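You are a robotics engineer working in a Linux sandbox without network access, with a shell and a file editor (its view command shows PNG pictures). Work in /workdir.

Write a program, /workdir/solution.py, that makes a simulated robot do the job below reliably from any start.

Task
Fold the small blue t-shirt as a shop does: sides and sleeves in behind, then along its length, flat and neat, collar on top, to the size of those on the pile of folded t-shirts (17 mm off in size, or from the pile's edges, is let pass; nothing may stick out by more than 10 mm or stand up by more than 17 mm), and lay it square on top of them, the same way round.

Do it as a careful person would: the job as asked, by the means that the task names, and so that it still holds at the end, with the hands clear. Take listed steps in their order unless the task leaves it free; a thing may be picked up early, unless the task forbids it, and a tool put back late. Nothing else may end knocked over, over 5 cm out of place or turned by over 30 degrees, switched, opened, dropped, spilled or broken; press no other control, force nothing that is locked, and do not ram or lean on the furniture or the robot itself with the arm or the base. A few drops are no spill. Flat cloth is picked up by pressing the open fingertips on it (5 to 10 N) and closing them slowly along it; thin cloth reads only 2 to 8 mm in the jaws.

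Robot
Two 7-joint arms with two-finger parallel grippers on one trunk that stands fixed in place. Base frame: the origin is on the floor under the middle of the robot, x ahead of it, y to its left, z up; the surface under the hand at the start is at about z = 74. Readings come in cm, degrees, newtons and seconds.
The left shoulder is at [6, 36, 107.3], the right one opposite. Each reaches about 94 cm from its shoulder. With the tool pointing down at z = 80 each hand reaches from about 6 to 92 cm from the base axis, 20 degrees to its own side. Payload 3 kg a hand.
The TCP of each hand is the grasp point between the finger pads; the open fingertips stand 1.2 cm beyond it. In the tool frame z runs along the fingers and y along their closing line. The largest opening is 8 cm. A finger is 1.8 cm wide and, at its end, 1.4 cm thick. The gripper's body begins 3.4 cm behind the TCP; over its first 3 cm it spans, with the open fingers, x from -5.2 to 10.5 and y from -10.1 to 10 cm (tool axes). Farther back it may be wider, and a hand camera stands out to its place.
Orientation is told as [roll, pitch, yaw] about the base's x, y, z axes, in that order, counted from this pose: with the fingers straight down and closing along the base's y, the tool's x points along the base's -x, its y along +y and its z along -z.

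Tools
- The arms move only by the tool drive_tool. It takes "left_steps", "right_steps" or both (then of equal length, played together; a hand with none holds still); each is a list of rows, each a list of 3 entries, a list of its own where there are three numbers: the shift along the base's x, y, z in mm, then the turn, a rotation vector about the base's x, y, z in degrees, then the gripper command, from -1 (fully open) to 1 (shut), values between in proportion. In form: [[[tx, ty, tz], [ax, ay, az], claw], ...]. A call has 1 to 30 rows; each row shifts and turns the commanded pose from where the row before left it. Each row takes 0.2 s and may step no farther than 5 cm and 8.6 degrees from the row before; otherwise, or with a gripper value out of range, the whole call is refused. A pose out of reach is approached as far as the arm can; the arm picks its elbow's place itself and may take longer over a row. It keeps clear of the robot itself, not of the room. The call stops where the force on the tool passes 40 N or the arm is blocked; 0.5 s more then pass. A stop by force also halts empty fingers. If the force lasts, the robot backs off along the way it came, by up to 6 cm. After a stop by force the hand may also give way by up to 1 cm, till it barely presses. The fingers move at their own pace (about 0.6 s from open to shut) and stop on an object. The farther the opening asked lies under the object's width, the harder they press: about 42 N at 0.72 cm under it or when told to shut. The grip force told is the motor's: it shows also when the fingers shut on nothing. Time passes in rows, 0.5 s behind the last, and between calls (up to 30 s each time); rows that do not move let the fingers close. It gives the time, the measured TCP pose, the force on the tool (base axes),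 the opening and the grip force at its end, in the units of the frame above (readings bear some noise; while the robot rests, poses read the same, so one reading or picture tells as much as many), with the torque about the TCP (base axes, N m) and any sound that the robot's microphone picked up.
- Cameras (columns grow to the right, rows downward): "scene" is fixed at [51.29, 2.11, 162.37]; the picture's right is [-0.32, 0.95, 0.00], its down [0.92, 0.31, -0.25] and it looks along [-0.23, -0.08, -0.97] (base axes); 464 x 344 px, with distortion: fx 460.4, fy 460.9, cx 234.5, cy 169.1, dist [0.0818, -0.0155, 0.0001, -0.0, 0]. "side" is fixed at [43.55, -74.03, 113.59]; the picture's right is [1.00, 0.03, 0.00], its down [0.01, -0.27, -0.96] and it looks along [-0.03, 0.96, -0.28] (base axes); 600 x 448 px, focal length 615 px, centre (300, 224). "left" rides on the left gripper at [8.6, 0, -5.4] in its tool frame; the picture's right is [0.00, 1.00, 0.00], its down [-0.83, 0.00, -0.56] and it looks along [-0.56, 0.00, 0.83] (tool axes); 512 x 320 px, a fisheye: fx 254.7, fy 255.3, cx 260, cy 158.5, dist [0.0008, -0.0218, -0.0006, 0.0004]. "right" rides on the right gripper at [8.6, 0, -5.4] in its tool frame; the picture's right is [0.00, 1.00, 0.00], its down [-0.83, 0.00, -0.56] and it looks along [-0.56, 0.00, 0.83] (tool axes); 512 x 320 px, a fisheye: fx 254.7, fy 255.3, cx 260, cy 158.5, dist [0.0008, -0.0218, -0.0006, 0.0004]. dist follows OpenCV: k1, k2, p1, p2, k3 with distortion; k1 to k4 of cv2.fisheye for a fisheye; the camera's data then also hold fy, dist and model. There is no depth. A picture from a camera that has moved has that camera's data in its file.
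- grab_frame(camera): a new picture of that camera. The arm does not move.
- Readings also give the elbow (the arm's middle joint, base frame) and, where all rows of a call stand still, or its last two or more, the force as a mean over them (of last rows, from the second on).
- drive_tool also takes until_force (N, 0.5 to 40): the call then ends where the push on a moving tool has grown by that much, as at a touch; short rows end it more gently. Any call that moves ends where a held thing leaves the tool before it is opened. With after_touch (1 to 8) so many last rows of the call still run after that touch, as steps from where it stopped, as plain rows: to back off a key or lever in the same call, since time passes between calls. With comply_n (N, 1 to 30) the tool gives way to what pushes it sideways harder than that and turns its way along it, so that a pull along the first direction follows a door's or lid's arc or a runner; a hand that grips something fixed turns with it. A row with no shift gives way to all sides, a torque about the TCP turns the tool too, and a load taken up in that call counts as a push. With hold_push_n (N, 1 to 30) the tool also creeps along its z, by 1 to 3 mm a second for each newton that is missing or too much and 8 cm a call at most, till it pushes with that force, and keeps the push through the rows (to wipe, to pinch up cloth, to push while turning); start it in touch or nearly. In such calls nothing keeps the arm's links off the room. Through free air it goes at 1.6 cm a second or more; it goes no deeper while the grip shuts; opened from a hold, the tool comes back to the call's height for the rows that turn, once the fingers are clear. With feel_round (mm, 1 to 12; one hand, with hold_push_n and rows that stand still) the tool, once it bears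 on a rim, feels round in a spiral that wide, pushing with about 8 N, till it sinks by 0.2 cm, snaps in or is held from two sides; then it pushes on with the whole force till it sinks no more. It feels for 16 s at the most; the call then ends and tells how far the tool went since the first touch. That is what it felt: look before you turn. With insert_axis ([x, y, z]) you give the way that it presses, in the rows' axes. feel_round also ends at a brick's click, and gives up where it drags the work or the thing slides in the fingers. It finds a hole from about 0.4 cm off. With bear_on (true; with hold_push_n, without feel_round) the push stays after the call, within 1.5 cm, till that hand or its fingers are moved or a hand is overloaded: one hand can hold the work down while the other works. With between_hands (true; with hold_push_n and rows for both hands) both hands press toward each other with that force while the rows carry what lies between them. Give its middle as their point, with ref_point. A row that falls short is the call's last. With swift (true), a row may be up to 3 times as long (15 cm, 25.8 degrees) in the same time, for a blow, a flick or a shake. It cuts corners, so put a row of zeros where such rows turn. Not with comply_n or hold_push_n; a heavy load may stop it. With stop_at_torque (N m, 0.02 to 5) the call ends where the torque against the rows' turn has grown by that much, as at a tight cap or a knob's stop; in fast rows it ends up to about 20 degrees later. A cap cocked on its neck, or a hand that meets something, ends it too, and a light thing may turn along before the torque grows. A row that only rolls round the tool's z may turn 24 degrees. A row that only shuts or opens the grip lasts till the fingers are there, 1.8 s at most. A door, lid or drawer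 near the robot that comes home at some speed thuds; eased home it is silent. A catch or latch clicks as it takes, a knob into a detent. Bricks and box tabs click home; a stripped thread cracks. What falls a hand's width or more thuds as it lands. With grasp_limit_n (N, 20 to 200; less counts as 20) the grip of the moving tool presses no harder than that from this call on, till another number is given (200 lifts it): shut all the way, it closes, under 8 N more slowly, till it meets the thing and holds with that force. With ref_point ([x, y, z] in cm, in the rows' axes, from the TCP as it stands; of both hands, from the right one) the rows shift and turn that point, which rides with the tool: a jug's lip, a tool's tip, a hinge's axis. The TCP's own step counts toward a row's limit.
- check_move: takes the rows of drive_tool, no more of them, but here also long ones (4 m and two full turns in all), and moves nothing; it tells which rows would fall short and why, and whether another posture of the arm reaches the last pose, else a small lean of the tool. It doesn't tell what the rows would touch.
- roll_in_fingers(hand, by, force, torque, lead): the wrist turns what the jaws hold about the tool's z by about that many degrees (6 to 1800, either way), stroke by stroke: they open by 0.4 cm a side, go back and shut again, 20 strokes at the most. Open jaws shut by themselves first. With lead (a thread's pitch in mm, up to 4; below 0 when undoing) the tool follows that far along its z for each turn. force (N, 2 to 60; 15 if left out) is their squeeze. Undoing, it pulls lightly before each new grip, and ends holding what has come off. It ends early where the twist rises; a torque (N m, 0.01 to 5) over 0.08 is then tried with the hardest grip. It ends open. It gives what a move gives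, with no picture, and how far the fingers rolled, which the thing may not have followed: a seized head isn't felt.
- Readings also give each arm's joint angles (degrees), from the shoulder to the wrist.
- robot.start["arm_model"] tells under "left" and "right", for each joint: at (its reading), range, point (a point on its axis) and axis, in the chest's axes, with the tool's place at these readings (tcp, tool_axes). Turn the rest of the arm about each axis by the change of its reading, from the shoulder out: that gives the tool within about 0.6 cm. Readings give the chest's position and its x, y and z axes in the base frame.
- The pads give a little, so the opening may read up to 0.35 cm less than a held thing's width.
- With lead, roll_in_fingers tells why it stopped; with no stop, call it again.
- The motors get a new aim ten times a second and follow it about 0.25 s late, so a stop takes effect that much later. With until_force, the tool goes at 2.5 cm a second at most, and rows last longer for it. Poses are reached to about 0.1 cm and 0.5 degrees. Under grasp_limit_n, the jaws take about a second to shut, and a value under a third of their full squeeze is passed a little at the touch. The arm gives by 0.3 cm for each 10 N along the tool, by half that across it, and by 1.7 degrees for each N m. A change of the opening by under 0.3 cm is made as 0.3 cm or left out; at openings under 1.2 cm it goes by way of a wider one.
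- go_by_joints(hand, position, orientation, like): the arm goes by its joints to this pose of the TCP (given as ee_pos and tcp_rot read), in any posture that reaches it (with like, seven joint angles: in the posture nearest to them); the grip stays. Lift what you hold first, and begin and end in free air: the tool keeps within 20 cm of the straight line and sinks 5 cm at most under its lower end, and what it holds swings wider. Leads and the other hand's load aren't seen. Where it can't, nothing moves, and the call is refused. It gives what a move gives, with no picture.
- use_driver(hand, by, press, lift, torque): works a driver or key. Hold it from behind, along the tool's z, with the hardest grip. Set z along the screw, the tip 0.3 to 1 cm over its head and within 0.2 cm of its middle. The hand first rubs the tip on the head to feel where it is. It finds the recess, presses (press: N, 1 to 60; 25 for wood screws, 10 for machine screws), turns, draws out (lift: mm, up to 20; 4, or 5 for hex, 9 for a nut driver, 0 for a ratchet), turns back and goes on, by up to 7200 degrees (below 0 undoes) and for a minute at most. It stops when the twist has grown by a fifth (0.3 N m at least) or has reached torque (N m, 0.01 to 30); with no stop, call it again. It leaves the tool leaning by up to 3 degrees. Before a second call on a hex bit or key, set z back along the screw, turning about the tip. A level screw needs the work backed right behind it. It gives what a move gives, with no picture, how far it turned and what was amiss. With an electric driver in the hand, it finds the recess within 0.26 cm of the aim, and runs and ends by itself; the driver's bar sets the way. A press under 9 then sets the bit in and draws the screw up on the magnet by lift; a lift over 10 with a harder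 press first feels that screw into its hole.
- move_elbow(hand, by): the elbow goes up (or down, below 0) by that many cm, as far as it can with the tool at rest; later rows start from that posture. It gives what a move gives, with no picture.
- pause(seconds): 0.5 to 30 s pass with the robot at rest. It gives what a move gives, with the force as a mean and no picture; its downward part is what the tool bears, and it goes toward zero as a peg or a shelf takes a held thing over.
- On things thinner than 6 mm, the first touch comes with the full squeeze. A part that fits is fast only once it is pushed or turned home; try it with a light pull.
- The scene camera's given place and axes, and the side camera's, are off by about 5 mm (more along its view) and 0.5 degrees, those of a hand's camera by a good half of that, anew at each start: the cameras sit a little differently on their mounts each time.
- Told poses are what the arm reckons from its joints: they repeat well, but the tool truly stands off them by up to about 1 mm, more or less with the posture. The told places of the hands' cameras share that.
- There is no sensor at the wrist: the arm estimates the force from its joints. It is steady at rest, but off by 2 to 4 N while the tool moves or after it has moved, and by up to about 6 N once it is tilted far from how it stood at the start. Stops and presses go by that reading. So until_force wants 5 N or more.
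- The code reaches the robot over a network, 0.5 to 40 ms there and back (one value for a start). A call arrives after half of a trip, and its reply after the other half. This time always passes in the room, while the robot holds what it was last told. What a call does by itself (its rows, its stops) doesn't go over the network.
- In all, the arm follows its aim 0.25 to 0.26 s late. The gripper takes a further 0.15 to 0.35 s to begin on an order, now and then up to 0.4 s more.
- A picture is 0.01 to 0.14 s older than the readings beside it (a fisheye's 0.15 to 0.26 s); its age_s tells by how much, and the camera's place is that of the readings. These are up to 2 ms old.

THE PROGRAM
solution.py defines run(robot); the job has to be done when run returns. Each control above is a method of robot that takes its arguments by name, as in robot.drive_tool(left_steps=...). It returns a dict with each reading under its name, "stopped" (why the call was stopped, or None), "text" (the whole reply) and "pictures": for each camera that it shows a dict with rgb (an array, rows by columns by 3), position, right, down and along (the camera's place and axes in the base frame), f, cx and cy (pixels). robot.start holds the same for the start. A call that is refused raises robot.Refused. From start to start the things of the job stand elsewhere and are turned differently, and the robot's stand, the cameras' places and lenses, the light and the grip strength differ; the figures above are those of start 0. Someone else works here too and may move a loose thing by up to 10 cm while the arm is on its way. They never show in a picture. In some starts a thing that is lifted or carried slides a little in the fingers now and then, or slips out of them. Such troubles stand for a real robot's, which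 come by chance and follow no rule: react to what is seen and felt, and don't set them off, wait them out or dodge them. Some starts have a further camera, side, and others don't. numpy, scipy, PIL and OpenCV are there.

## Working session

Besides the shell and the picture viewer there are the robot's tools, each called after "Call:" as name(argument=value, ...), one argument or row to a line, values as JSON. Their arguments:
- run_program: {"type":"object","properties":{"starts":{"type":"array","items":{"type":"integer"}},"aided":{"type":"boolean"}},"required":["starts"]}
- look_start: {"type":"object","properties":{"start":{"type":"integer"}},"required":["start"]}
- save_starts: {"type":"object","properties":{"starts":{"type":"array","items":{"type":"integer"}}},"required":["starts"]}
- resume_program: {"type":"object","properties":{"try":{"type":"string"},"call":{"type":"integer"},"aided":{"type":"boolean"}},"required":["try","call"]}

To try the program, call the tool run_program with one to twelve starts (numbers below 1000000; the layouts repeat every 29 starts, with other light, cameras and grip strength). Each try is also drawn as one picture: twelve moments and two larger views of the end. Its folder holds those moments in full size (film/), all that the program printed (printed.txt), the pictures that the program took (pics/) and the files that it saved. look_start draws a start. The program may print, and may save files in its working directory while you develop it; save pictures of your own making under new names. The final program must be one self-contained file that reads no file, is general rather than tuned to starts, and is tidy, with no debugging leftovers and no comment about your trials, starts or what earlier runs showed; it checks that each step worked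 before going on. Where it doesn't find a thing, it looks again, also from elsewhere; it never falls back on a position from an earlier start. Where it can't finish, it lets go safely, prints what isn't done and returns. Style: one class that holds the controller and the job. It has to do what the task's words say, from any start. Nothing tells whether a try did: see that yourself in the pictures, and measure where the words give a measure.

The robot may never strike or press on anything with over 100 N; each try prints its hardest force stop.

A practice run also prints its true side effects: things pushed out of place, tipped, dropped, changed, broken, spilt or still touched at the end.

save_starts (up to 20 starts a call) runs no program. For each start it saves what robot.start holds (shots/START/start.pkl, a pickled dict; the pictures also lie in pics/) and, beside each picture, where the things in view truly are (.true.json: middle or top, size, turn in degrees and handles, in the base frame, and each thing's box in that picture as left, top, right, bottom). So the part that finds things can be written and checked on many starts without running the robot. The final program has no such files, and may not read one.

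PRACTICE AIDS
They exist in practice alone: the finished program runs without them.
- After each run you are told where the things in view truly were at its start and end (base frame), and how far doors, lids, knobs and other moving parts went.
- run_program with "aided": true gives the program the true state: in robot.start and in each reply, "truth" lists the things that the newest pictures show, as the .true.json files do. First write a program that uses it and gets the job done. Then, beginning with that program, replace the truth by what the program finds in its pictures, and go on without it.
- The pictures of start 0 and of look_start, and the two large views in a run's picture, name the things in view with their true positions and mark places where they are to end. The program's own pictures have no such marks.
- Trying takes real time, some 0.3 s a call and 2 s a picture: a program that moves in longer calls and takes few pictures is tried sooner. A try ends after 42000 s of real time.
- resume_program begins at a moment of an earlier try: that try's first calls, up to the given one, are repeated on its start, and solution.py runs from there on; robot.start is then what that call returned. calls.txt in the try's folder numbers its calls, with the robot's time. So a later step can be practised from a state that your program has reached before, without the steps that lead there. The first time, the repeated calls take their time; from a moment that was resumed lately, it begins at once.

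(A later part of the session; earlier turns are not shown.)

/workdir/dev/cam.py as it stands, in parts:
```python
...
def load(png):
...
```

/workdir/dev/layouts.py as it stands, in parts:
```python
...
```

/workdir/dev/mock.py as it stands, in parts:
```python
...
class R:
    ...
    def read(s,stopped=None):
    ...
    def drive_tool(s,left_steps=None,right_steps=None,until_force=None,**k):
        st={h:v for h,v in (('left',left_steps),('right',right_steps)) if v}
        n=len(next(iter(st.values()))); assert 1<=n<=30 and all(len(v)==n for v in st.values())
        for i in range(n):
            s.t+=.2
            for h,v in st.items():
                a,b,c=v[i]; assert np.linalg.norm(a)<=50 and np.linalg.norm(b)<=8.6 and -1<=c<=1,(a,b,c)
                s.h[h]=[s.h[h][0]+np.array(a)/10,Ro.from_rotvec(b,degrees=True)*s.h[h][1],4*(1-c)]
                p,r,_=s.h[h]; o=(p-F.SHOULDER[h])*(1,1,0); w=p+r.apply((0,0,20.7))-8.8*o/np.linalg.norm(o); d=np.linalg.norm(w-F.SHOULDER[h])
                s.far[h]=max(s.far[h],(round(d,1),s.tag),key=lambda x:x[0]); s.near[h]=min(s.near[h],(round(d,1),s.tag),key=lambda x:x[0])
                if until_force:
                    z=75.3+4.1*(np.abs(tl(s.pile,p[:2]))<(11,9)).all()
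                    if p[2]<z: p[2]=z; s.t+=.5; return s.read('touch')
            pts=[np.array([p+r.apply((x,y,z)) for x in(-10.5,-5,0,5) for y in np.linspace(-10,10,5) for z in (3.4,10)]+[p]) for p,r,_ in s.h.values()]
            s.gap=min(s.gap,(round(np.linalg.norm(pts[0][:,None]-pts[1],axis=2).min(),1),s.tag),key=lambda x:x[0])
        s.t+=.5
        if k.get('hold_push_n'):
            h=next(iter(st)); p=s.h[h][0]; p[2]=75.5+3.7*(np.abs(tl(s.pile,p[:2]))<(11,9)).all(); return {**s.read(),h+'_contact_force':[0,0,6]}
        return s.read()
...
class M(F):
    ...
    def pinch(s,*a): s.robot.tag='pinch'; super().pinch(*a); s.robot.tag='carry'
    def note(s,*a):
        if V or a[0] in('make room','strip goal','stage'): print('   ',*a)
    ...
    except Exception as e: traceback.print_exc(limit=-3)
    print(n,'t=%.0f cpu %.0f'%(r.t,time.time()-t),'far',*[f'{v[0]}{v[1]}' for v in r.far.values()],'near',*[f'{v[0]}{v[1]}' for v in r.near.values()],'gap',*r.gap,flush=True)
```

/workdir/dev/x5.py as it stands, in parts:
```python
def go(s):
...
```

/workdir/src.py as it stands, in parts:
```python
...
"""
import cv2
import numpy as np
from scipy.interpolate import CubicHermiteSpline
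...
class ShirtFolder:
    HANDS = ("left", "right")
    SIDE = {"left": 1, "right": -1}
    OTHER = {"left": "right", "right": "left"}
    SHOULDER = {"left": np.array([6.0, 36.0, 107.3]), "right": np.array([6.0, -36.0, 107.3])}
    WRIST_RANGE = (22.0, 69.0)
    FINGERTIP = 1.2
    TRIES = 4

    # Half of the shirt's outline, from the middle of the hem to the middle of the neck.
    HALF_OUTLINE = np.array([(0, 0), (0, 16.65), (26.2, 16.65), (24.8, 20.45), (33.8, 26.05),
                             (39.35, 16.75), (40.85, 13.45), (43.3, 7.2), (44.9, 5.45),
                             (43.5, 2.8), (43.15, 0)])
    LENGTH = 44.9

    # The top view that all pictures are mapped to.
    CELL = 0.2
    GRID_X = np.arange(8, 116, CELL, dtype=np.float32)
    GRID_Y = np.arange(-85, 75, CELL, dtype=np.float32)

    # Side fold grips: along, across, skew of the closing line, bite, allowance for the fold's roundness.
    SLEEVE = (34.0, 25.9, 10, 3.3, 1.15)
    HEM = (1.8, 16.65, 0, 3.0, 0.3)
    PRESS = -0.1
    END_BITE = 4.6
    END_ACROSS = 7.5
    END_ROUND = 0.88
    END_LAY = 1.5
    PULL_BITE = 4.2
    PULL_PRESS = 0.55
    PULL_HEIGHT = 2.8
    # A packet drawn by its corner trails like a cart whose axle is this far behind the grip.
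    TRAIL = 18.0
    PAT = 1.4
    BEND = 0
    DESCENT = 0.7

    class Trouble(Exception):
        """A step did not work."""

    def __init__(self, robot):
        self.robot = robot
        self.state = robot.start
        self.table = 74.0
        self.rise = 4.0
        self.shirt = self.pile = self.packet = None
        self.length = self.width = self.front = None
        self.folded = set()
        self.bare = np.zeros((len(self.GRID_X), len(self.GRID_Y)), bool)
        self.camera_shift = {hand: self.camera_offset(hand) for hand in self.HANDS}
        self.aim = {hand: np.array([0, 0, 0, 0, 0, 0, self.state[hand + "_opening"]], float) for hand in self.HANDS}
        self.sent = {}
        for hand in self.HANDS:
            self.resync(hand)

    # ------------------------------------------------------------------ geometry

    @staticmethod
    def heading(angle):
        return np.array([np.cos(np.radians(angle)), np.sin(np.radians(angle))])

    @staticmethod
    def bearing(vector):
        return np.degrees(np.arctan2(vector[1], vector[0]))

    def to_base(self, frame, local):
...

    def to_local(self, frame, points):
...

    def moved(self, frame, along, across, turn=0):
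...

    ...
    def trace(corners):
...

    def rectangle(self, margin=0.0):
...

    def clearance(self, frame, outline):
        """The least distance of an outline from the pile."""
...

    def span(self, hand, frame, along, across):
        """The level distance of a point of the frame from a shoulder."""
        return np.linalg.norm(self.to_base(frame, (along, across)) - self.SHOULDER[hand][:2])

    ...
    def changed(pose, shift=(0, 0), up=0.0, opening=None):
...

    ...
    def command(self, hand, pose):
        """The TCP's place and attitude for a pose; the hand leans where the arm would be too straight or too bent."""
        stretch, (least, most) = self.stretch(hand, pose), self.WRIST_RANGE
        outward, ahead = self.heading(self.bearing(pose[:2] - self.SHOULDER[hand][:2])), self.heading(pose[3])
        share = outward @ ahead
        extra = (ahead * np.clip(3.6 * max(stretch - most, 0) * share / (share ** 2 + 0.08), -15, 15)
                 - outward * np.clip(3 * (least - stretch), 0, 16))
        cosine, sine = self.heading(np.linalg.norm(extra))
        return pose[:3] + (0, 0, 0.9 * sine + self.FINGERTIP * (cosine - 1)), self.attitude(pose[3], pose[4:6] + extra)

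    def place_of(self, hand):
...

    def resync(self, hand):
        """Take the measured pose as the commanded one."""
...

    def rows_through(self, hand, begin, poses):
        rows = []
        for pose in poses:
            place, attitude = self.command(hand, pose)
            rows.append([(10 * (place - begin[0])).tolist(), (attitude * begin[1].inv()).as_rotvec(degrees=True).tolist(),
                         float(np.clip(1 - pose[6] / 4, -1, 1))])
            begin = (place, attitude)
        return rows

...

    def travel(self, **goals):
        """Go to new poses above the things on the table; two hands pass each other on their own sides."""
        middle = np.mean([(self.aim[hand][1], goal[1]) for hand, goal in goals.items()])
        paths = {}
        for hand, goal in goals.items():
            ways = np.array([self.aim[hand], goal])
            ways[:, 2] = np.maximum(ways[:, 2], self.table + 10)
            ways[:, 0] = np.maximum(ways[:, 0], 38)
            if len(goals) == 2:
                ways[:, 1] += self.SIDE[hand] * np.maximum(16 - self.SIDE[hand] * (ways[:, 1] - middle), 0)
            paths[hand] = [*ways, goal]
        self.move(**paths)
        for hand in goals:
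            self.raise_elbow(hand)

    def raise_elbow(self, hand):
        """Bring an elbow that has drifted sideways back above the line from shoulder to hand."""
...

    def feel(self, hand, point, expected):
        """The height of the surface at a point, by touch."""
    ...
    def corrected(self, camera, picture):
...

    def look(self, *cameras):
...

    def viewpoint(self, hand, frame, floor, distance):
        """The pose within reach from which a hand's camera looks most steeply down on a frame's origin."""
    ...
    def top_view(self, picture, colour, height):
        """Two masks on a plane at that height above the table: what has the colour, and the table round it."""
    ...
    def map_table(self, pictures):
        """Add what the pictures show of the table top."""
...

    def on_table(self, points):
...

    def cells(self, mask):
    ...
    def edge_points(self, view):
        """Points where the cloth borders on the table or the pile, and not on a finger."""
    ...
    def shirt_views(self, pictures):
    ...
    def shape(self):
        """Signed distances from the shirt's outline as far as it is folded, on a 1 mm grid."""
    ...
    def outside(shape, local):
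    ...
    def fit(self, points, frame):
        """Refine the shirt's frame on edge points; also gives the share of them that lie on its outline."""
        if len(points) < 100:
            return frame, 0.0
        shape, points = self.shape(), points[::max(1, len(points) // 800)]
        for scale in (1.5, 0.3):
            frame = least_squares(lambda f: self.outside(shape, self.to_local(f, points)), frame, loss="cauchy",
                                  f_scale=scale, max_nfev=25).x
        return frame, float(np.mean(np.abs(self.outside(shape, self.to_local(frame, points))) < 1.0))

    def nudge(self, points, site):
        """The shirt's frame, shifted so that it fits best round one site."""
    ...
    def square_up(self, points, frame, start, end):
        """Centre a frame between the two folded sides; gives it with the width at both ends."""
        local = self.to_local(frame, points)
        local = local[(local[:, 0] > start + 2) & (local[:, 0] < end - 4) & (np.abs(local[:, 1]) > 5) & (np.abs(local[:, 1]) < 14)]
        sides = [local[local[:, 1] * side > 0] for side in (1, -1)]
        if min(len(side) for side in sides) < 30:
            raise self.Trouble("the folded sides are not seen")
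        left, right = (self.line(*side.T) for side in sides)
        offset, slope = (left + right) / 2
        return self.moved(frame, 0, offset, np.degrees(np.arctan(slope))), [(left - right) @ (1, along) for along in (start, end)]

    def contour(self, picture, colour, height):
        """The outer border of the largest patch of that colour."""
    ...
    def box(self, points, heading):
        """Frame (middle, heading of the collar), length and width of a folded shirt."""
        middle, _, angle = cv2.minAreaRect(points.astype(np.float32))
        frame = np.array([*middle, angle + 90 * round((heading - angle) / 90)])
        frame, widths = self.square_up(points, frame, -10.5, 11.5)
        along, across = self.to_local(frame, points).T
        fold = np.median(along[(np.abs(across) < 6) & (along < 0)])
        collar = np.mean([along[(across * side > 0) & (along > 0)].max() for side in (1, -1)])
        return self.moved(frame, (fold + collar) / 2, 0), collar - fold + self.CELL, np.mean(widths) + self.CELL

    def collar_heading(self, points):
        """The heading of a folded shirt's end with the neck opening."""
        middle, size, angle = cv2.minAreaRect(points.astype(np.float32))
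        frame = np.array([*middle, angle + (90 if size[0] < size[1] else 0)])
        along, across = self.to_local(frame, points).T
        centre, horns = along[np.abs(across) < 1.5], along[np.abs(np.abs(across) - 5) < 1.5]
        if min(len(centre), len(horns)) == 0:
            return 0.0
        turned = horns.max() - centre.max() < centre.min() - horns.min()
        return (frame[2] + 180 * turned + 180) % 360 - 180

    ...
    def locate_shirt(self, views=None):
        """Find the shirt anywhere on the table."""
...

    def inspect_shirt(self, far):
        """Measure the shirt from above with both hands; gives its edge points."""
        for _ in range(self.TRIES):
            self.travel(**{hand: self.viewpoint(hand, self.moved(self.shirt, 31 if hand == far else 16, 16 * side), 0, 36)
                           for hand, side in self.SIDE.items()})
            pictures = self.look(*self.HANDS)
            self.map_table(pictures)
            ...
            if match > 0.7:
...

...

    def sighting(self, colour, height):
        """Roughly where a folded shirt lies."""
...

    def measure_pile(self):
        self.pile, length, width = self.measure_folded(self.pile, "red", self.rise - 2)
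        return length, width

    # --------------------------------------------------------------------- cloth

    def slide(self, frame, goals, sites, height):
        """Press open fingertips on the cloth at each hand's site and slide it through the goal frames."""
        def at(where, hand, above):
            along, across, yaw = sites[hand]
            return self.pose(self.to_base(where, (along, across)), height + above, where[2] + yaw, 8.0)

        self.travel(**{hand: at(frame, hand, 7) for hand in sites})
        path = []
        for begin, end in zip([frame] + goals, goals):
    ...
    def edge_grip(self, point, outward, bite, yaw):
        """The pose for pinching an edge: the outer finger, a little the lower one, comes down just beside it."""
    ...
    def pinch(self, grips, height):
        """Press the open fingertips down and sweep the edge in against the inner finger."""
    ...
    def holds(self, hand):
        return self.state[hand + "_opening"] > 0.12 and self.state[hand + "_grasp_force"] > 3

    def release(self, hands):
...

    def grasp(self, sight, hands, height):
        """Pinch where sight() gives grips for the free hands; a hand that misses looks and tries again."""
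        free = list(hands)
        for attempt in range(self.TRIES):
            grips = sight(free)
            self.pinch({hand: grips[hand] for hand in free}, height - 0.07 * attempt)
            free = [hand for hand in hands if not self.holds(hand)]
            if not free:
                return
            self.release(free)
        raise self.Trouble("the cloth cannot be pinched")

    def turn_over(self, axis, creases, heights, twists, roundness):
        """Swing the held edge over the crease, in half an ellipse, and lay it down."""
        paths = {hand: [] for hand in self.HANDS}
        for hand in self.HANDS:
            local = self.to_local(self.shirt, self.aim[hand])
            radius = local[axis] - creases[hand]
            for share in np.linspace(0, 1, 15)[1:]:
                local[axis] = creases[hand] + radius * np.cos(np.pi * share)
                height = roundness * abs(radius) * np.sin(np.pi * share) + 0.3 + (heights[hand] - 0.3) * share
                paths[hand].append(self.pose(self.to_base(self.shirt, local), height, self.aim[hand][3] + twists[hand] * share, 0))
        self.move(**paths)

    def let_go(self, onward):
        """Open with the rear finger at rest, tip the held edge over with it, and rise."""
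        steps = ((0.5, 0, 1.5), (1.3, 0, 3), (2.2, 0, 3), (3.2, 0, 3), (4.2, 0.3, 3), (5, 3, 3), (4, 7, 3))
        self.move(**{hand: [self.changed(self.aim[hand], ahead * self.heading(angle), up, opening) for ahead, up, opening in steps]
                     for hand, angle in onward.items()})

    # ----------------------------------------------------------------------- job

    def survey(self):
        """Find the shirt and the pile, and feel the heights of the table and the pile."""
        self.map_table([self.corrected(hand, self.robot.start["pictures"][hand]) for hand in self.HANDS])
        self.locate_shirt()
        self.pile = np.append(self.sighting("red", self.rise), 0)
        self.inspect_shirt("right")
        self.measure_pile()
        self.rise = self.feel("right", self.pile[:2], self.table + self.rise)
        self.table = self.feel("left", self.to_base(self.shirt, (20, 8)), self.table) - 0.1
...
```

```bash
cd /workdir && cp src.py dev/src_v3.py && cat > /tmp/edit.py <<'E'
s=open('/workdir/src.py').read()
def rep(old,new):
    global s
    assert s.count(old)==1,(s.count(old),old)
    s=s.replace(old,new)
def block(start,end,new):
    global s
    assert s.count(start)==1 and s.count(end)==1,(start,end)
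    a,b=s.index(start),s.index(end); assert a<b
    s=s[:a]+new+s[b:]

rep('WRIST_RANGE = (22.0, 69.0)','WRIST_RANGE = (24.0, 69.0)')
block('    # Side fold grips:','    def __init__','''    # Side fold grips: along, across, skew of the closing line, bite, allowance for the fold's roundness.
    SLEEVE = (34.0, 25.9, 10, 3.3, 1.15)
    HEM = (1.8, 16.65, 0, 3.0, 0.3)
    # Length fold grips, on the shoulders: across, bite.
    COLLAR = (7.5, 4.6)
    # A packet drawn by its corner trails like a cart whose axle is this far behind the grip.
    TRAIL = 18.0
    # The corner is carried this high over the pile, so that the packet does not shove the top shirt.
    PULL_HEIGHT = 10.0
    # What the job lets pass in size and place.
    TOLERANCE = 1.7

    class Trouble(Exception):
        """The job cannot be finished."""

    class Mishap(Trouble):
        """A step went wrong and may be tried again."""

''')
rep('self.length = self.width = self.front = None','self.length = self.width = self.size = self.front = None')
rep("np.clip(3 * (least - stretch), 0, 16))","np.clip(3 * (least - stretch), 0, 15))")
block('    def rows_through','    def travel','''    def rows_through(self, hand, poses):
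        """Rows from the commanded pose through these; a turn too large for one row is made up in the next."""
        rows = []
        for pose in poses:
            (place, attitude), (last_place, last_attitude) = self.command(hand, pose), self.sent[hand]
            turn = (attitude * last_attitude.inv()).as_rotvec(degrees=True)
            turn *= 8.5 / max(np.linalg.norm(turn), 8.5)
            rows.append([(10 * (place - last_place)).tolist(), turn.tolist(), float(np.clip(1 - pose[6] / 4, -1, 1))])
            self.sent[hand] = (place, Rotation.from_rotvec(turn, degrees=True) * last_attitude)
        self.aim[hand] = poses[-1]
        return rows

    def fits_rows(self, hand, poses):
        commands = [self.command(hand, pose) for pose in poses]
        return all(np.linalg.norm(b[0] - a[0]) < 4.6 and (b[1] * a[1].inv()).magnitude() < np.radians(8)
                   for a, b in zip(commands, commands[1:]))

    def plan(self, paths):
        """One pose a row for each hand, so that the hands pass their waypoints together."""
        steps = {hand: [self.aim[hand]] for hand in paths}
        for waypoints in zip(*paths.values()):
            ends = dict(zip(paths, waypoints))
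            count = int(max(np.abs((end - steps[hand][-1])[:4] / (4.6, 4.6, 4.6, 8)).max() for hand, end in ends.items())) + 1
            while not all(self.fits_rows(hand, np.linspace(steps[hand][-1], end, count + 1)) for hand, end in ends.items()):
                count += 1
            for hand, end in ends.items():
                steps[hand].extend(np.linspace(steps[hand][-1], end, count + 1)[1:])
        return {hand: np.array(poses[1:]) for hand, poses in steps.items()}

    def drive(self, steps, **options):
        """One call of the robot; gives the reason if the hands did not get to its end."""
        self.state = self.robot.drive_tool(**{hand + "_steps": self.rows_through(hand, poses) for hand, poses in steps.items()}, **options)
        stopped = self.state["stopped"]
        if not stopped and any(np.linalg.norm(self.sent[hand][0] - self.place_of(hand)) > 1.5 for hand in steps):
            stopped = "a hand fell short"
        if stopped:
            for hand in steps:
                self.resync(hand)
        return stopped

    def move(self, **paths):
        """Drive one hand or both through their waypoints; after a stop that is no bump, go on in shorter calls."""
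        for batch in (30, 4, 4):
            steps = self.plan(paths)
            for first in range(0, len(next(iter(steps.values()))), batch):
                part = {hand: poses[first:first + batch] for hand, poses in steps.items()}
                stopped = self.drive(part)
                if stopped:
                    break
            if not stopped:
                return
            if "force" in stopped:
                break
            reached = np.argmin(sum(np.linalg.norm((poses - self.aim[hand])[:, :4], axis=1) for hand, poses in part.items()))
            paths = {hand: poses[first + reached:] for hand, poses in steps.items()}
            for hand in paths:
                self.raise_elbow(hand)
        raise self.Mishap(stopped)

''')
rep('''        self.resync(hand)
        return height
''','''        self.resync(hand)
        return height

    def let_down(self):
        """Set down whatever the hands hold, open them and lift them clear."""
        for hand in self.HANDS:
            pose = self.aim[hand]
            if pose[6] == 0 and self.holds(hand):
                self.move(**{hand: [self.changed(pose, up=min(self.table + self.floor_at(pose[:2]) + 4 - pose[2], 0))]})
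            if self.aim[hand][2] < self.table + 14 or pose[6] == 0:
                self.release([hand])
''')
rep('''    def span(self, hand, frame, along, across):''','''    def floor_at(self, point):
        """The height above the table of what a shirt would lie on at a point."""
        over_pile = self.length is not None and self.clearance(np.append(point, 0), np.zeros((1, 2))) == 0
        return self.rise if over_pile else 0.0

    @staticmethod
    def alike(frame, other):
        return np.linalg.norm((frame - other)[:2]) < 1.5 and abs(frame[2] - other[2]) < 5

    def span(self, hand, frame, along, across):''')
rep('self.to_local(frame, points))) < 1.0))','self.to_local(frame, points))) < 1.4))')
rep('''raise self.Trouble("the folded sides are not seen")''','''raise self.Mishap("the folded sides are not seen")''')
block('    def inspect_shirt','    def sighting','''    def view_shirt(self, far):
        """Views of the shirt from above by both hands, and its edge points in them."""
        self.travel(**{hand: self.viewpoint(hand, self.moved(self.shirt, 31 if hand == far else 16, 16 * side), 0, 36)
                       for hand, side in self.SIDE.items()})
        pictures = self.look(*self.HANDS)
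        self.map_table(pictures)
        views = self.shirt_views(pictures)
        return views, np.vstack([self.edge_points(view) for view in views])

    def inspect_shirt(self, far):
        """Measure the shirt's frame, searching for it anew if it is not where it was."""
        for _ in range(self.TRIES):
            views, points = self.view_shirt(far)
            frame, match = self.fit(points, self.shirt)
            if match > 0.7:
                self.shirt = frame
                return
            self.locate_shirt(views)
        raise self.Trouble("the shirt does not lie in the expected shape")

    def measure_folded(self, frame, colour, floor):
        """Frame and size of a folded shirt near a frame, from above by the right hand; also gives the picture."""
        for _ in range(self.TRIES):
            facing = frame - (0, 0, 180 * round(frame[2] / 180))
            self.travel(right=self.viewpoint("right", facing, floor + 1, 33))
            picture, = self.look("right")
            self.map_table([picture])
            points = self.contour(picture, colour, floor + 1)
            middle = self.sighting(colour, floor + 1) if points is None else cv2.minAreaRect(points.astype(np.float32))[0]
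            if points is None or np.linalg.norm(middle - frame[:2]) > 4:
                frame = np.append(middle, frame[2])
                continue
            found, size = self.box(points, frame[2])
            if colour == "red" or size[1] > size[0] + 1:
                found, size = self.box(points, self.collar_heading(points))
            return found, size, picture
        raise self.Trouble(f"the folded {colour} shirt cannot be measured")

''')
rep('"""Frame (middle, heading of the collar), length and width of a folded shirt."""','"""Frame (middle, heading of the collar) and size (length, width) of a folded shirt."""')
rep('0), collar - fold + self.CELL, np.mean(widths) + self.CELL','0), np.array([collar - fold, np.mean(widths)]) + self.CELL')
block('    def measure_pile','    # --------------------------------------------------------------------- cloth','''    def measure_pile(self):
        """Gives the pile's size; its rounded rim makes it look about a centimetre smaller than it is."""
        self.pile, size, _ = self.measure_folded(self.pile, "red", self.rise - 2)
        return size + 1.05

    def measure_packet(self):
        self.packet, self.size, picture = self.measure_folded(self.packet, "blue", self.floor_at(self.packet[:2]))
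        return picture

    def beyond_packet(self, points):
        """How far points lie outside the packet's rectangle."""
        return (np.abs(self.to_local(self.packet, points)) - self.size / 2).max(axis=1)

''')
rep('return self.state[hand + "_opening"] > 0.12 and self.state[hand + "_grasp_force"] > 3','return self.state[hand + "_opening"] > 0.12')
s=s[:s.index('    def grasp(self')]+'''    def grasp(self, sight, hands, height):
        """Pinch where sight() gives grips for the free hands; a hand that misses looks and tries again, a little lower."""
        free = list(hands)
        for attempt in range(self.TRIES):
            grips = sight(free)
            self.pinch({hand: grips[hand] for hand in free}, height - 0.07 * attempt)
            free = [hand for hand in hands if not self.holds(hand)]
            if not free:
                return
            self.release(free)
        raise self.Mishap("the cloth cannot be pinched")

    def turn_over(self, axis, creases, heights, twists):
        """Swing the held edge over the crease in half an ellipse; if it slips out on the way up, lay it back."""
        paths = {hand: [] for hand in self.HANDS}
        for hand in self.HANDS:
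            local = self.to_local(self.shirt, self.aim[hand])
            radius = local[axis] - creases[hand]
            for share in np.linspace(0, 1, 15):
                local[axis] = creases[hand] + radius * np.cos(np.pi * share)
                height = 0.88 * abs(radius) * np.sin(np.pi * share) + 0.3 + (heights[hand] - 0.3) * share
                paths[hand].append(self.pose(self.to_base(self.shirt, local), height, self.aim[hand][3] + twists[hand] * share, 0))
        self.move(**{hand: path[1:8] for hand, path in paths.items()})
        if not all(self.holds(hand) for hand in self.HANDS):
            self.move(**{hand: path[6::-1] for hand, path in paths.items()})
            self.let_go({hand: self.bearing(path[0] - path[-1]) for hand, path in paths.items()})
            raise self.Mishap("the cloth slipped out")
        self.move(**{hand: path[8:] for hand, path in paths.items()})

    def let_go(self, onward, sweep=4.2):
        """Open with the rear finger at rest, tip the held edge over with it, and rise."""
        steps = [(0.5, 0, 1.5), *((ahead, 0, 3) for ahead in np.arange(1.3, sweep - 0.5, 0.95)),
                 (sweep, 0.3, 3), (sweep + 0.6, 3, 3), (sweep - 1.5, 7, 3)]
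        self.move(**{hand: [self.changed(self.aim[hand], ahead * self.heading(angle), up, opening) for ahead, up, opening in steps]
                     for hand, angle in onward.items()})

    # ------------------------------------------------------------------- folding

    def survey(self):
        """Find the shirt and the pile, and feel the heights of the table and the pile."""
        self.map_table([self.corrected(hand, self.robot.start["pictures"][hand]) for hand in self.HANDS])
        self.locate_shirt()
        self.pile = np.append(self.sighting("red", self.rise), 0)
        self.inspect_shirt("right")
        self.measure_pile()
        top = self.feel("right", self.pile[:2], self.table + self.rise)
        self.table = self.feel("left", self.to_base(self.shirt, (20, 8)), self.table) - 0.3
        self.rise = top - self.table
        self.length, self.width = self.measure_pile()
        self.inspect_shirt("right")
        self.front = min(self.to_base(self.shirt, [(0, 16.6), (0, -16.6)])[:, 0].min(), self.to_base(self.pile, self.rectangle())[:, 0].min())

    def better_place(self, outline, strain):
        """A frame near the shirt's that is easier to reach and off the pile and the table's front edge, if there is one."""
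        def effort(move):
            return 4 + np.linalg.norm(move * (1, 1, 0.5))

        pivot, gap = self.moved(self.shirt, self.LENGTH / 2, 0), self.clearance(self.shirt, outline)
        least, best = 8 * strain(self.shirt) + (60 if gap < 2.5 else 0), None
        moves = np.stack(np.meshgrid(np.arange(-15, 16, 1.5), np.arange(-24, 25, 1.5), np.arange(-24, 25, 4)), -1).reshape(-1, 3)
        for move in sorted(moves, key=effort):
            if effort(move) > least:
                break
            goal = self.moved(pivot + move, -self.LENGTH / 2, 0)
            cost = effort(move) + 8 * strain(goal)
            if (cost < least and self.to_base(goal, outline)[:, 0].min() > self.front - 0.5 and self.clearance(goal, outline) > 3.2
                    and self.clearance((self.shirt + goal) / 2, outline) > min(gap, 3) - 0.3):
                least, best = cost, goal
        return best

    def make_room(self):
        """Slide the flat shirt, if need be, to where both hands can fold it."""
        def strain(frame):
            return sum(max(self.span(hand, frame, 34, -7 * side) - 79.5, 0) + max(31 - self.span(hand, frame, 2, 2 * side), 0)
                       for hand, side in self.SIDE.items())

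        outline = self.trace(np.vstack([self.HALF_OUTLINE[1:7], self.HALF_OUTLINE[6:0:-1] * (1, -1)]))
        for allowed in (0.5, 1.5, 1.5):
            goal = self.better_place(outline, strain)
            if goal is None or (strain(self.shirt) < allowed and self.clearance(self.shirt, outline) > 2):
                return
            lead = "left" if self.to_local(self.shirt, self.to_base(goal, (22, 0)))[1] > 0 else "right"
            side = self.SIDE[lead]
            self.slide(self.shirt, [goal], {lead: (32.5, 17.5 * side, 0), self.OTHER[lead]: (5, 9.5 * side, 0)}, 0.1)
            self.shirt = goal
            self.inspect_shirt("right")

    def fold_side(self, far):
        """Fold in the side of the hand `far`, which takes the sleeve while the other takes the hem."""
        side, near = self.SIDE[far], self.OTHER[far]
        sites = {far: self.SLEEVE, near: self.HEM}

        def grip(hand, frame):
            along, across, skew, bite, _ = sites[hand]
            return self.edge_grip(self.to_base(frame, (along, side * across)), frame[2] + side * (90 - skew), bite, frame[2] - side * skew)

        def sight(hands):
            self.move(**{hand: [self.changed(grip(hand, self.shirt), up=10)] for hand in hands})
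            seen = {hand: self.edge_points(view) for hand, view in zip(hands, self.shirt_views(self.look(*hands)))}
            if len(hands) == 2:
                points = np.vstack(list(seen.values()))
                frame, match = self.fit(points[self.to_local(self.shirt, points)[:, 1] * side > -5], self.shirt)
                if match < 0.7 or np.linalg.norm((frame - self.shirt)[:2]) > 2.5:
                    raise self.Mishap("the shirt is not where it was")
                self.shirt = frame
            return {hand: grip(hand, self.nudge(seen[hand], grip(hand, self.shirt)[:2])) for hand in hands}

        if not self.folded:
            self.make_room()
        self.grasp(sight, self.HANDS, -0.1)
        skew = self.SLEEVE[2]
        self.turn_over(1, {hand: side * (self.width / 2 + site[4]) for hand, site in sites.items()},
                       {far: 1.8 if self.folded else 1.4, near: 1.1}, {far: 2 * side * skew, near: 0})
        self.let_go({far: self.shirt[2] - side * (90 - skew), near: self.shirt[2] - side * 90})

    def side_is_in(self, hand):
        """Whether that side lies folded in, with nothing sticking out."""
        points = self.view_shirt("left")[1]
        self.folded.add(hand)
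        frame, match = self.fit(points, self.shirt)
        beyond = self.outside(self.shape(), self.to_local(frame, points))
        if match > 0.7 and np.percentile(beyond[beyond < 18], 98) < 2.6:
            self.shirt = frame
            return True
        self.folded.remove(hand)
        self.inspect_shirt(hand)
        return False

    def fold_length(self):
        """Take the shoulders and lay the collar half on the hem half."""
        across, bite = self.COLLAR

        def strain(frame):
            return max(27.5 - frame[0], 0) + sum(max(self.span(hand, frame, 41.2, across * side) - 76, 0)
                                                 + max(32.5 - self.span(hand, frame, 0, across * side), 0)
                                                 for hand, side in self.SIDE.items())

        def sight(hands):
            if len(hands) == 2:
                self.travel(**{hand: self.pose(self.to_base(self.shirt, (30, 15 * side)), 20, self.shirt[2] - 90 * side, bite)
                               for hand, side in self.SIDE.items()})
                points = np.vstack([self.edge_points(view) for view in self.shirt_views(self.look(*hands))])
                frame, match = self.fit(points, self.shirt)
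                if match < 0.65 or np.linalg.norm((frame - self.shirt)[:2]) > 3.5:
                    raise self.Mishap("the shirt is not where it was")
                self.shirt = self.square_up(points, frame, 0, self.LENGTH)[0]
            edge = np.interp(across - 0.9, *self.HALF_OUTLINE[8:4:-1, ::-1].T)
            return {hand: self.edge_grip(self.to_base(self.shirt, (edge, side * across)), self.shirt[2], bite, self.shirt[2] - 90 * side)
                    for hand, side in self.SIDE.items()}

        self.packet = None
        goal = self.better_place(self.rectangle() * (self.LENGTH / self.length, 1) + (self.LENGTH / 2, 0), strain)
        if goal is not None:
            self.slide(self.shirt, [goal], {"left": (33, 0, 0), "right": (9, 0, 0)}, 0.45)
            self.shirt = goal
        self.grasp(sight, self.HANDS, 0.1)
        self.turn_over(0, *(dict.fromkeys(self.HANDS, value) for value in (self.LENGTH - self.length - 0.3, 1.5, 0)))
        self.packet = self.moved(self.shirt, self.LENGTH - 1.5 * self.length - 1, 0, 180)
        self.let_go(dict.fromkeys(self.HANDS, self.shirt[2] + 180))

    def length_is_folded(self):
        """Whether the shirt is a packet of about the pile's size."""
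        if self.packet is None:
            self.inspect_shirt("left")
            return False
        self.travel(left=self.pose((60, np.clip(self.packet[1] + 33, 28, 42)), 26, 0, 4.0),
                    right=self.viewpoint("right", self.packet - (0, 0, 180), 1, 33))
        self.measure_packet()
        if np.abs(self.size - (self.length, self.width)).max() > 2 * self.TOLERANCE:
            raise self.Trouble("the folded shirt measures %.1f by %.1f cm" % tuple(self.size))
        return True

    # ------------------------------------------------------------------ stacking

    def staging_place(self):
        """Where the packet has to lie for being drawn onto the pile: on its diagonal, or curving in from its side."""
        axle = (self.TRAIL - 10.5) * self.heading(40)
        for bend in range(0, 61, 5):
            for distance in np.arange(20, 45, 0.5):
                rear = np.append(self.to_base(self.pile, axle + distance * self.heading(40 + bend / 2)), self.pile[2] + bend)
                frame = self.moved(rear, *-axle)
                if self.clearance(frame, self.rectangle()) > 3:
                    break
            outline = self.to_base(frame, self.rectangle(3))
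            beside_pile = np.all(np.abs(self.to_local(self.pile, outline)) < (self.length / 2 + 8, self.width / 2 + 8), axis=1)
            if np.all(self.on_table(outline) | beside_pile) and self.span("right", frame, -3, 0) < 81:
                return frame
        raise self.Trouble("there is no room beside the pile")

    def slide_packet(self, goal):
        """Turn the packet round in the open and slide it to the goal, pressing harder if it stays behind."""
        height = 0.7
        for _ in range(self.TRIES + 1):
            if self.alike(self.packet, goal):
                return
            site, way = -3 if self.span("right", goal, 0, 0) > 78 else 0, [goal]
            if abs(goal[2] - self.packet[2]) > 30:
                middle = self.packet + (max(0, self.front + 16 - self.packet[0]), 0, 0)
                while self.clearance(middle, np.zeros((1, 2))) < 18:
                    middle += (0, 1, 0)
                site, way = 0, [middle, np.append(middle[:2], goal[2] + 0.02 * (goal[2] - middle[2]))]
            self.slide(self.packet, way, {"right": (site, 0, 0)}, height)
            self.packet = way[-1]
            self.measure_packet()
            if not self.alike(self.packet, way[-1]):
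                height = max(height - 0.15, 0.3)
        raise self.Trouble("the folded shirt does not slide to the pile")

    def take_corner(self):
        """Pinch the right corner of the packet's fold, along its diagonal."""
        corner = self.to_base(self.packet, 0.4 - self.size / 2)
        grip, floor = self.edge_grip(corner, self.packet[2] + 220, 4.2, self.packet[2] - 50), self.floor_at(corner)

        def sight(hands):
            self.travel(right=self.changed(grip, up=floor + 11))
            points = self.contour(self.look("right")[0], "blue", floor + 1)
            near = [] if points is None else points[np.linalg.norm(points - corner, axis=1) < 6]
            if len(near) < 20 or np.percentile(np.abs(self.beyond_packet(near)), 70) > 1.8:
                raise self.Mishap("the folded shirt is not where it was")
            return {"right": grip}

        self.grasp(sight, ["right"], floor + 0.55)

    def draw_onto_pile(self):
        """Draw the packet up by the held corner, steering so that it ends square on the pile."""
        held = self.to_local(self.packet, self.aim["right"]) + self.TRAIL * self.heading(40)
        # The pinch gathers cloth that spreads back once it is let go.
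        ends = [self.to_base(self.packet, held), self.to_base(self.pile, held - 0.8 * self.heading(45))]
        distance = np.linalg.norm(ends[1] - ends[0])
        courses = [frame[2] + 220 for frame in (self.packet, self.pile)]
        axle = CubicHermiteSpline((0, 1), ends, [distance * self.heading(course) for course in courses])
        begin, path = self.floor_at(self.aim["right"][:2]) + 2, []
        for share in (0, 0.02, 0.05, *np.linspace(0.1, 1, 13)):
            height = min(begin + 110 * share, self.rise + self.PULL_HEIGHT, self.rise + 1.2 + 0.7 * distance * (1 - share))
            course = np.interp(share, (0, 1), courses)
            if distance > self.TRAIL:
                course = (self.bearing(axle(share, 1)) - self.pile[2]) % 360 + self.pile[2]
            path.append(self.pose(axle(share) + self.TRAIL * self.heading(course), height, course - 270, 0))
        self.packet = self.pile.copy()
        self.move(right=path)
        self.let_go({"right": courses[1]}, 3.0)

    def lay_on_pile(self):
        """Bring the packet beside the pile and draw it up; one that lies short of its place is drawn on."""
        if self.clearance(self.packet, self.rectangle()) > 0.5:
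            self.measure_pile()
            planned = self.pile
            self.slide_packet(self.staging_place())
            self.measure_pile()
            if not self.alike(self.pile, planned):
                raise self.Mishap("the pile is not where it was")
        elif self.to_local(self.pile, self.packet).min() < -1:
            raise self.Trouble("the folded shirt lies %.1f cm off the pile" % np.linalg.norm((self.packet - self.pile)[:2]))
        self.take_corner()
        self.draw_onto_pile()

    def lies_on_pile(self):
        """Whether the packet lies square on the pile and covers it."""
        picture = self.measure_packet()
        red = self.cells(self.top_view(picture, "red", self.rise - 1)[0])
        shown = red[self.beyond_packet(red) > self.TOLERANCE]
        offset = np.abs(self.to_local(self.pile, self.packet)).max() + 0.1 * abs(self.packet[2] - self.pile[2])
        return offset < self.TOLERANCE and len(shown) * self.CELL ** 2 < 15

    # ----------------------------------------------------------------------- job

    def carry_out(self, step, worked):
        """Do a step, and do it again for as long as the check says that it has not worked."""
        for _ in range(self.TRIES):
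            try:
                step()
            except self.Mishap as mishap:
                print("Looking again:", mishap)
                self.let_down()
            if worked():
                return
        raise self.Trouble("it went wrong each time")

    def run(self):
        steps = [("finding the shirt and the pile", self.survey, lambda: self.front is not None),
                 ("folding the right side in", lambda: self.fold_side("right"), lambda: self.side_is_in("right")),
                 ("folding the left side in", lambda: self.fold_side("left"), lambda: self.side_is_in("left")),
                 ("folding the shirt along its length", self.fold_length, self.length_is_folded),
                 ("laying it square on the pile", self.lay_on_pile, self.lies_on_pile)]
        try:
            while steps:
                self.carry_out(*steps[0][1:])
                steps.pop(0)
            print("The shirt lies on the pile, folded to %.1f by %.1f cm; the pile measures %.1f by %.1f cm."
                  % (*self.size, self.length, self.width))
        except (self.Trouble, self.robot.Refused) as trouble:
            print(f"Not done: {', '.join(step[0] for step in steps)} ({trouble}).")
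            for hand in self.HANDS:
                self.resync(hand)
            with suppress(self.Trouble, self.robot.Refused):
                self.let_down()


def run(robot):
    ShirtFolder(robot).run()
'''
rep('"""\nimport cv2','"""\nfrom contextlib import suppress\n\nimport cv2')
open('/workdir/src.py','w').write(s)
E
python /tmp/edit.py && python -m pyflakes src.py 2>/dev/null; wc -l src.py; grep -n 'note(' src.py
```

```text
869 src.py
```

```bash
cd /workdir && cat > /tmp/ed.py <<'E'
class Ed:
    def __init__(s,path): s.path=path; s.s=open(path).read()
    def rep(s,old,new):
        assert old and s.s.count(old)==1,(s.s.count(old),old)
        s.s=s.s.replace(old,new)
    def block(s,start,end,new):
        assert s.s.count(start)==1 and s.s.count(end)==1,(start,end,s.s.count(start),s.s.count(end))
        a,b=s.s.index(start),s.s.index(end); assert a<b
        s.s=s.s[:a]+new+s.s[b:]
    def save(s): open(s.path,'w').write(s.s)
E
cp /tmp/ed.py dev/ed.py; python - <<'E'
import sys; sys.path.insert(0,'dev')
from ed import Ed
e=Ed('src.py')
e.rep('return (frame[2] + 180 * turned + 180) % 360 - 180','return (frame[2] + 180 * turned + 100) % 360 - 100')
e.rep('        self.packet = None\n        goal','        goal')
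e.block('    def lies_on_pile','    # ----------------------------------------------------------------------- job','''    def lies_on_pile(self):
        """Whether the packet lies square on the pile; red that shows beyond the pile's place means that it has shifted."""
        picture = self.measure_packet()
        red = self.to_local(self.pile, self.cells(self.top_view(picture, "red", self.rise - 1)[0]))
        beyond = red - np.clip(red, *np.outer((-0.5, 0.5), (self.length - 1, self.width - 1)))
        distance = np.linalg.norm(beyond, axis=1)
        beyond = beyond[(distance > 1) & (distance < 10)]
        if len(beyond) * self.CELL ** 2 > 8:
            self.pile = self.moved(self.pile, *np.percentile(beyond, (2, 98), axis=0).clip([[-10], [0]], [[0], [10]]).sum(axis=0))
        return np.abs(self.to_local(self.pile, self.packet)).max() + 0.1 * abs(self.packet[2] - self.pile[2]) < self.TOLERANCE

''')
e.save()
e=Ed('dev/mock.py')
e.rep('75.5+3.7*','75.5+3.9*')
e.block('    def note(s,*a):','V=len','''    def better_place(s,o,strain):
        g=super().better_place(o,strain)
        if g is not None: print('    better',len(s.folded),s.shirt,'%.1f'%strain(s.shirt),'->',g,'%.1f'%strain(g))
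        return g
    def staging_place(s):
        g=super().staging_place(); print('    stage',g,'bend %.0f'%(g[2]-s.pile[2])); return g
''')
e.rep("        for i in range(n):\n            s.t+=.2\n","        s.calls.append((s.tag,[]))\n        for i in range(n):\n            s.t+=.2\n")
e.rep("            pts=[np.array(","            s.calls[-1][1].append([np.r_[p,r.as_quat()] for p,r,_ in s.h.values()])\n            pts=[np.array(")
e.rep("s.n=n; ","s.n=n; s.calls=[]; ")
e.rep("    print(n,'t=%.0f","    pickle.dump(r.calls,open(f'/tmp/calls{n}.pkl','wb'))\n    print(n,'t=%.0f")
e.save()
E
(python dev/mock.py $(seq 0 14) > /tmp/a.txt 2>&1 &  python dev/mock.py $(seq 15 28) > /tmp/b.txt 2>&1; wait); cat /tmp/a.txt /tmp/b.txt | grep -v '^The shirt lies'
```

```text
    stage [ 64.5 -32.9  -5. ] bend 0
0 t=113 cpu 3 far 65.2pinch 60.6letgo2 near 24.4after 24.0carry gap 5.0 pinch
    better 0 [29.9 15.7 -2.4] 2.2 -> [28.4 14.2 -2.4] 0.1
    better 2 [28.4 14.1 -2.3] 5.6 -> [33.1 11.2 -6.3] 0.0
    stage [ 74.6 -30.2 -28.9] bend 0
1 t=128 cpu 3 far 66.2pinch 69.1letgo2 near 24.0after 18.8letgo1 gap 5.0 pinch
    better 2 [ 27.6 -10.1  -2.3] 4.4 -> [29.2 -4.1 -6.3] 0.0
    stage [ 76.2 -31.9  32. ] bend 45
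2 t=115 cpu 3 far 69.0letgo2 64.7slide near 27.3after 24.2after gap 5.0 pinch
    better 2 [30.4 15.3 -7.5] 3.9 -> [33.4 12.3 -7.5] 0.0
    stage [ 74.6 -22.  -24. ] bend 0
3 t=117 cpu 3 far 66.5pinch 69.2letgo2 near 24.0after 19.6letgo1 gap 5.0 pinch
    stage [ 79.4 -26.7 -10.1] bend 0
4 t=111 cpu 2 far 65.7pinch 68.4slide near 24.4after 26.4letgo1 gap 5.0 pinch
    better 0 [32.8 10.5  2.6] 2.3 -> [32.8  6.   2.6] 0.0
    better 2 [32.8  5.9  2.7] 1.4 -> [32.8  6.  -1.3] 0.0
    stage [68.4 -3.2 18.1] bend 0
5 t=122 cpu 3 far 66.1pinch 69.0letgo2 near 24.0after 29.3letgo1 gap 5.0 pinch
    better 0 [ 30.4  12.4 -14.3] 0.0 -> [ 30.4  16.9 -14.3] 0.0
    better 2 [ 30.4  16.9 -14.3] 3.7 -> [ 33.8  16.9 -18.3] 0.0
    stage [66.3 -2.8 27.9] bend 0
6 t=122 cpu 3 far 67.7pinch 69.1letgo2 near 24.0after 35.1letgo1 gap 2.7 slide
    better 0 [37.6 12.5 11.7] 9.4 -> [34.1  6.7 -0.3] 0.0
    better 2 [34.1  6.6 -0.3] 1.6 -> [34.1  2.1 -0.3] 0.0
    stage [ 88.9 -26.5  -1. ] bend 30
7 t=127 cpu 3 far 68.2pinch 69.1pinch near 24.8after 30.2letgo1 gap 5.0 pinch
    better 0 [34.4 -1.4 -1.6] 0.0 -> [35.9  0.1 -1.6] 0.0
    better 2 [35.9  0.  -1.5] 1.2 -> [34.4  0.  -1.5] 0.0
    stage [67.5 -8.9 26. ] bend 0
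8 t=122 cpu 3 far 69.2pinch 68.5pinch near 25.5after 28.6after gap 5.0 pinch
    better 2 [25.6 -8.7  7.1] 5.8 -> [28.6 -5.7  7.1] 0.0
    stage [ 71.1 -22.3  -5. ] bend 0
9 t=118 cpu 3 far 63.5letgo2 64.2pinch near 27.5after 24.0carry gap 5.0 pinch
    better 2 [29.1  8.5  1.9] 2.1 -> [30.6  7.   1.9] 0.0
    stage [ 65.5 -20.7  -0.7] bend 0
10 t=118 cpu 3 far 62.6pinch 69.0letgo2 near 24.0after 23.8letgo1 gap 5.0 pinch
    better 2 [ 29.8  17.5 -15.9] 4.3 -> [ 34.3  16.  -15.9] 0.0
    stage [ 79.3 -27.6  -6.1] bend 15
11 t=118 cpu 3 far 68.0pinch 69.0letgo2 near 24.0after 24.0letgo1 gap 3.1 slide
    better 2 [25.9  7.8 12.1] 6.8 -> [27.8  1.8 16.1] 0.1
    stage [ 70.9 -11.1  11. ] bend 0
12 t=117 cpu 3 far 55.3pinch 69.4pinch near 24.0after 28.3letgo1 gap 5.0 pinch
    better 0 [27.3 20.3 -7.9] 5.0 -> [28.8 15.8 -7.9] 0.0
    better 2 [28.8 15.8 -7.9] 5.5 -> [33.3 12.8 -7.9] 0.1
    stage [59.4 -4.3 10.9] bend 0
13 t=122 cpu 3 far 66.4pinch 69.1letgo2 near 24.0after 20.7letgo1 gap 5.0 pinch
    stage [ 75.2 -24.3 -11. ] bend 0
14 t=109 cpu 2 far 69.2pinch 65.3pinch near 27.5after 24.0carry gap 5.0 pinch
    stage [ 56.7 -18.6  28. ] bend 0
15 t=108 cpu 3 far 66.5pinch 69.5pinch near 25.9after 29.0after gap 5.0 pinch
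    better 2 [26.4 -2.9 -8.1] 1.5 -> [27.9 -2.9 -8.1] 0.0
    stage [ 73.9 -35.7  -0.7] bend 0
16 t=117 cpu 3 far 67.7pinch 62.5slide near 26.8after 24.9letgo2 gap 5.0 pinch
    better 2 [26.2 -5.6  1.9] 3.1 -> [27.7 -4.1  1.9] 0.0
    stage [ 72.4 -36.9  17.1] bend 40
17 t=118 cpu 3 far 63.8pinch 62.2pinch near 27.0after 24.1letgo1 gap 5.0 pinch
    better 0 [34.   8.2  0.3] 1.1 -> [34.   6.7  0.3] 0.1
    better 2 [34.   6.6  0.3] 1.8 -> [34.1  6.7 -3.7] 0.0
    stage [ 88.  -24.1  -4. ] bend 10
18 t=125 cpu 3 far 67.8pinch 69.1pinch near 24.0after 32.7after gap 5.0 pinch
    better 0 [37.3  5.6 -1. ] 1.7 -> [37.3  4.1 -1. ] 0.8
    stage [ 85.  -13.8   5.9] bend 0
19 t=118 cpu 3 far 69.7pinch 71.0pinch near 25.1after 31.9after gap 5.0 turn0
    better 2 [24.2  1.1  0.4] 3.3 -> [28.7  1.1  0.4] 0.0
    stage [ 66.8 -25.6  -6.9] bend 0
20 t=117 cpu 2 far 63.3pinch 64.5pinch near 24.8after 22.8letgo1 gap 5.0 pinch
    stage [ 75.6 -19.4  12. ] bend 0
21 t=110 cpu 3 far 68.3pinch 67.6letgo2 near 24.0after 31.8after gap 5.0 pinch
    stage [ 66.4 -13.2  16. ] bend 0
22 t=108 cpu 2 far 67.6pinch 67.9letgo2 near 24.2after 29.0letgo1 gap 5.0 pinch
    better 2 [23.2 -7.3  2.2] 9.3 -> [27.7 -4.3  2.2] 0.0
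    stage [ 71.6 -21.4  15. ] bend 0
23 t=116 cpu 3 far 63.8pinch 62.2pinch near 27.0after 24.4letgo2 gap 5.0 pinch
    better 2 [20.1  6.6  0.3] 13.9 -> [27.6  3.5  4.3] 0.0
    stage [60.5 -6.9 34. ] bend 0
24 t=117 cpu 3 far 59.9pinch 66.2pinch near 24.0after 30.4letgo2 gap 4.2 slide
    stage [ 74.4 -26.9   6.1] bend 0
25 t=111 cpu 3 far 69.7pinch 63.6slide near 24.0after 29.3after gap 4.5 after
    stage [ 83.  -23.5  -1.9] bend 0
26 t=110 cpu 3 far 69.2pinch 69.2pinch near 25.0after 29.3after gap 5.0 pinch
    better 0 [36.  14.1  3.1] 7.2 -> [36.   5.2 -0.9] 0.4
    better 2 [36.   5.1 -0.8] 2.4 -> [36.3  8.2 -8.8] 1.1
    stage [ 85.8 -12.5   2.2] bend 0
27 t=125 cpu 3 far 70.2pinch 69.0letgo2 near 24.3after 31.5after gap 5.0 pinch
    better 2 [23.9 -3.7  6.7] 5.0 -> [28.4 -3.7  6.7] 0.0
    stage [ 71.1 -16.1  -0.8] bend 0
28 t=117 cpu 3 far 62.0pinch 64.7pinch near 26.6after 24.0carry gap 5.0 pinch
```

```bash
cd /workdir && sed -i 's/return 4 + np.linalg.norm(move/return 11 + np.linalg.norm(move/' src.py && (python dev/mock.py $(seq 0 14) > /tmp/a.txt 2>&1 &  python dev/mock.py $(seq 15 28) > /tmp/b.txt 2>&1; wait); grep -c better /tmp/a.txt /tmp/b.txt; python - <<'E'
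import pickle, numpy as np, base64, zlib
data=[]
for n in range(29):
    calls=pickle.load(open(f'/tmp/calls{n}.pkl','rb'))
    groups=[]
    for i,(tag,rows) in enumerate(calls):
        if tag=='' : continue
        if tag in('pinch',) and (not groups or groups[-1][0]!='pinch' or groups[-1][2]!=i-1): groups.append(['pinch',list(rows),i]); continue
        if tag in('pinch','carry','turn0','turn1','letgo1','letgo2') and groups and groups[-1][0]=='pinch' and groups[-1][2]==i-1: groups[-1][1]+=rows; groups[-1][2]=i; continue
        if tag=='slide':
            if groups and groups[-1][0]=='slide' and groups[-1][2]==i-1: groups[-1][1]+=rows; groups[-1][2]=i
            else: groups.append(['slide',list(rows),i])
    for k,(tag,rows,_) in enumerate(groups):
        rows=np.array(rows); idx=np.unique(np.round(np.linspace(0,len(rows)-1,min(len(rows),26))).astype(int))
        idx=np.unique(np.r_[idx,len(rows)-2,len(rows)-3])
        data.append((n,f'{k}{tag}',np.round(rows[idx],4).tolist()))
print(len(data))
blob=base64.b64encode(zlib.compress(pickle.dumps(data))).decode()
open('solution.py','w').write('''
import pickle, numpy as np, base64, zlib
from scipy.spatial.transform import Rotation as Ro
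DATA=pickle.loads(zlib.decompress(base64.b64decode("%s")))
def run(robot):
    bad=0
    for n,tag,rows in DATA:
        rows=np.array(rows); steps={}
        for j,h in enumerate(("left","right")):
            p,r=np.array(robot.start[h+"_ee_pos"]),Ro.from_euler("xyz",robot.start[h+"_tcp_rot"],degrees=True); out=[]
            for k,q in enumerate(rows[:,j]):
                a=Ro.from_quat(q[3:]); turn=(a*r.inv()).as_rotvec(degrees=True)
                if k==0 and j==1 and turn[2]<-120: turn=turn*(1-360/np.linalg.norm(turn))
                out.append([(10*(q[:3]-p)).tolist(),turn.tolist(),0]); p,r=q[:3],a
            steps[h+"_steps"]=out
        try: t=robot.check_move(**steps)["text"]
        except Exception as e: t="EXC "+str(e)
        if "every row is in reach" not in t:
            bad+=1; open("log.txt","a").write(f"{n} {tag} of {len(rows)}: {t[:700]}\\n")
    print(bad,"of",len(DATA))
'''%blob)
E
```

```text
/tmp/a.txt:15
/tmp/b.txt:7
167
```

Call:
run_program(
  starts=[0],
  aided=true,
)

```text
start 0: the program ran to its end; ended at 3 s after 167 calls; force stops 0; side effects: none; picture: runs/016_start0/film.png
truly, at the start (base frame, cm): small blue t-shirt middle [50.2, -0.9, 74.2], its own corners (two of the hem, then the upper outer ends) [[24.6, -13.5, 74.2], [30.2, 19.4, 74.2], [65.7, 22.0, 74.3], [57.2, -27.7, 74.3]], the middle of its top edge [70.2, -4.3, 74.2], 100% lying open; folded red t-shirt middle [37.5, -51.8, 77.1], turned -95.0 degrees; folded yellow t-shirt middle [37.4, -52.0, 75.0], turned -98.0 degrees
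truly, at the end (base frame, cm): small blue t-shirt middle [50.2, -0.9, 74.2], its own corners (two of the hem, then the upper outer ends) [[24.6, -13.5, 74.2], [30.2, 19.4, 74.2], [65.7, 22.0, 74.3], [57.2, -27.7, 74.3]], the middle of its top edge [70.2, -4.3, 74.2], 100% lying open; folded red t-shirt middle [37.5, -51.8, 77.1], turned -95.0 degrees; folded yellow t-shirt middle [37.4, -52.0, 75.0], turned -98.0 degrees
1 of 167
```

```bash
cd /workdir && cat runs/016_start0/log.txt
```

```text
27 1pinch of 27: left hand would fall short: row 25 (row 25: the arm would meet the other arm; short by 1.2 cm and 0.0 degrees; another posture of the arm reaches the last pose)
```

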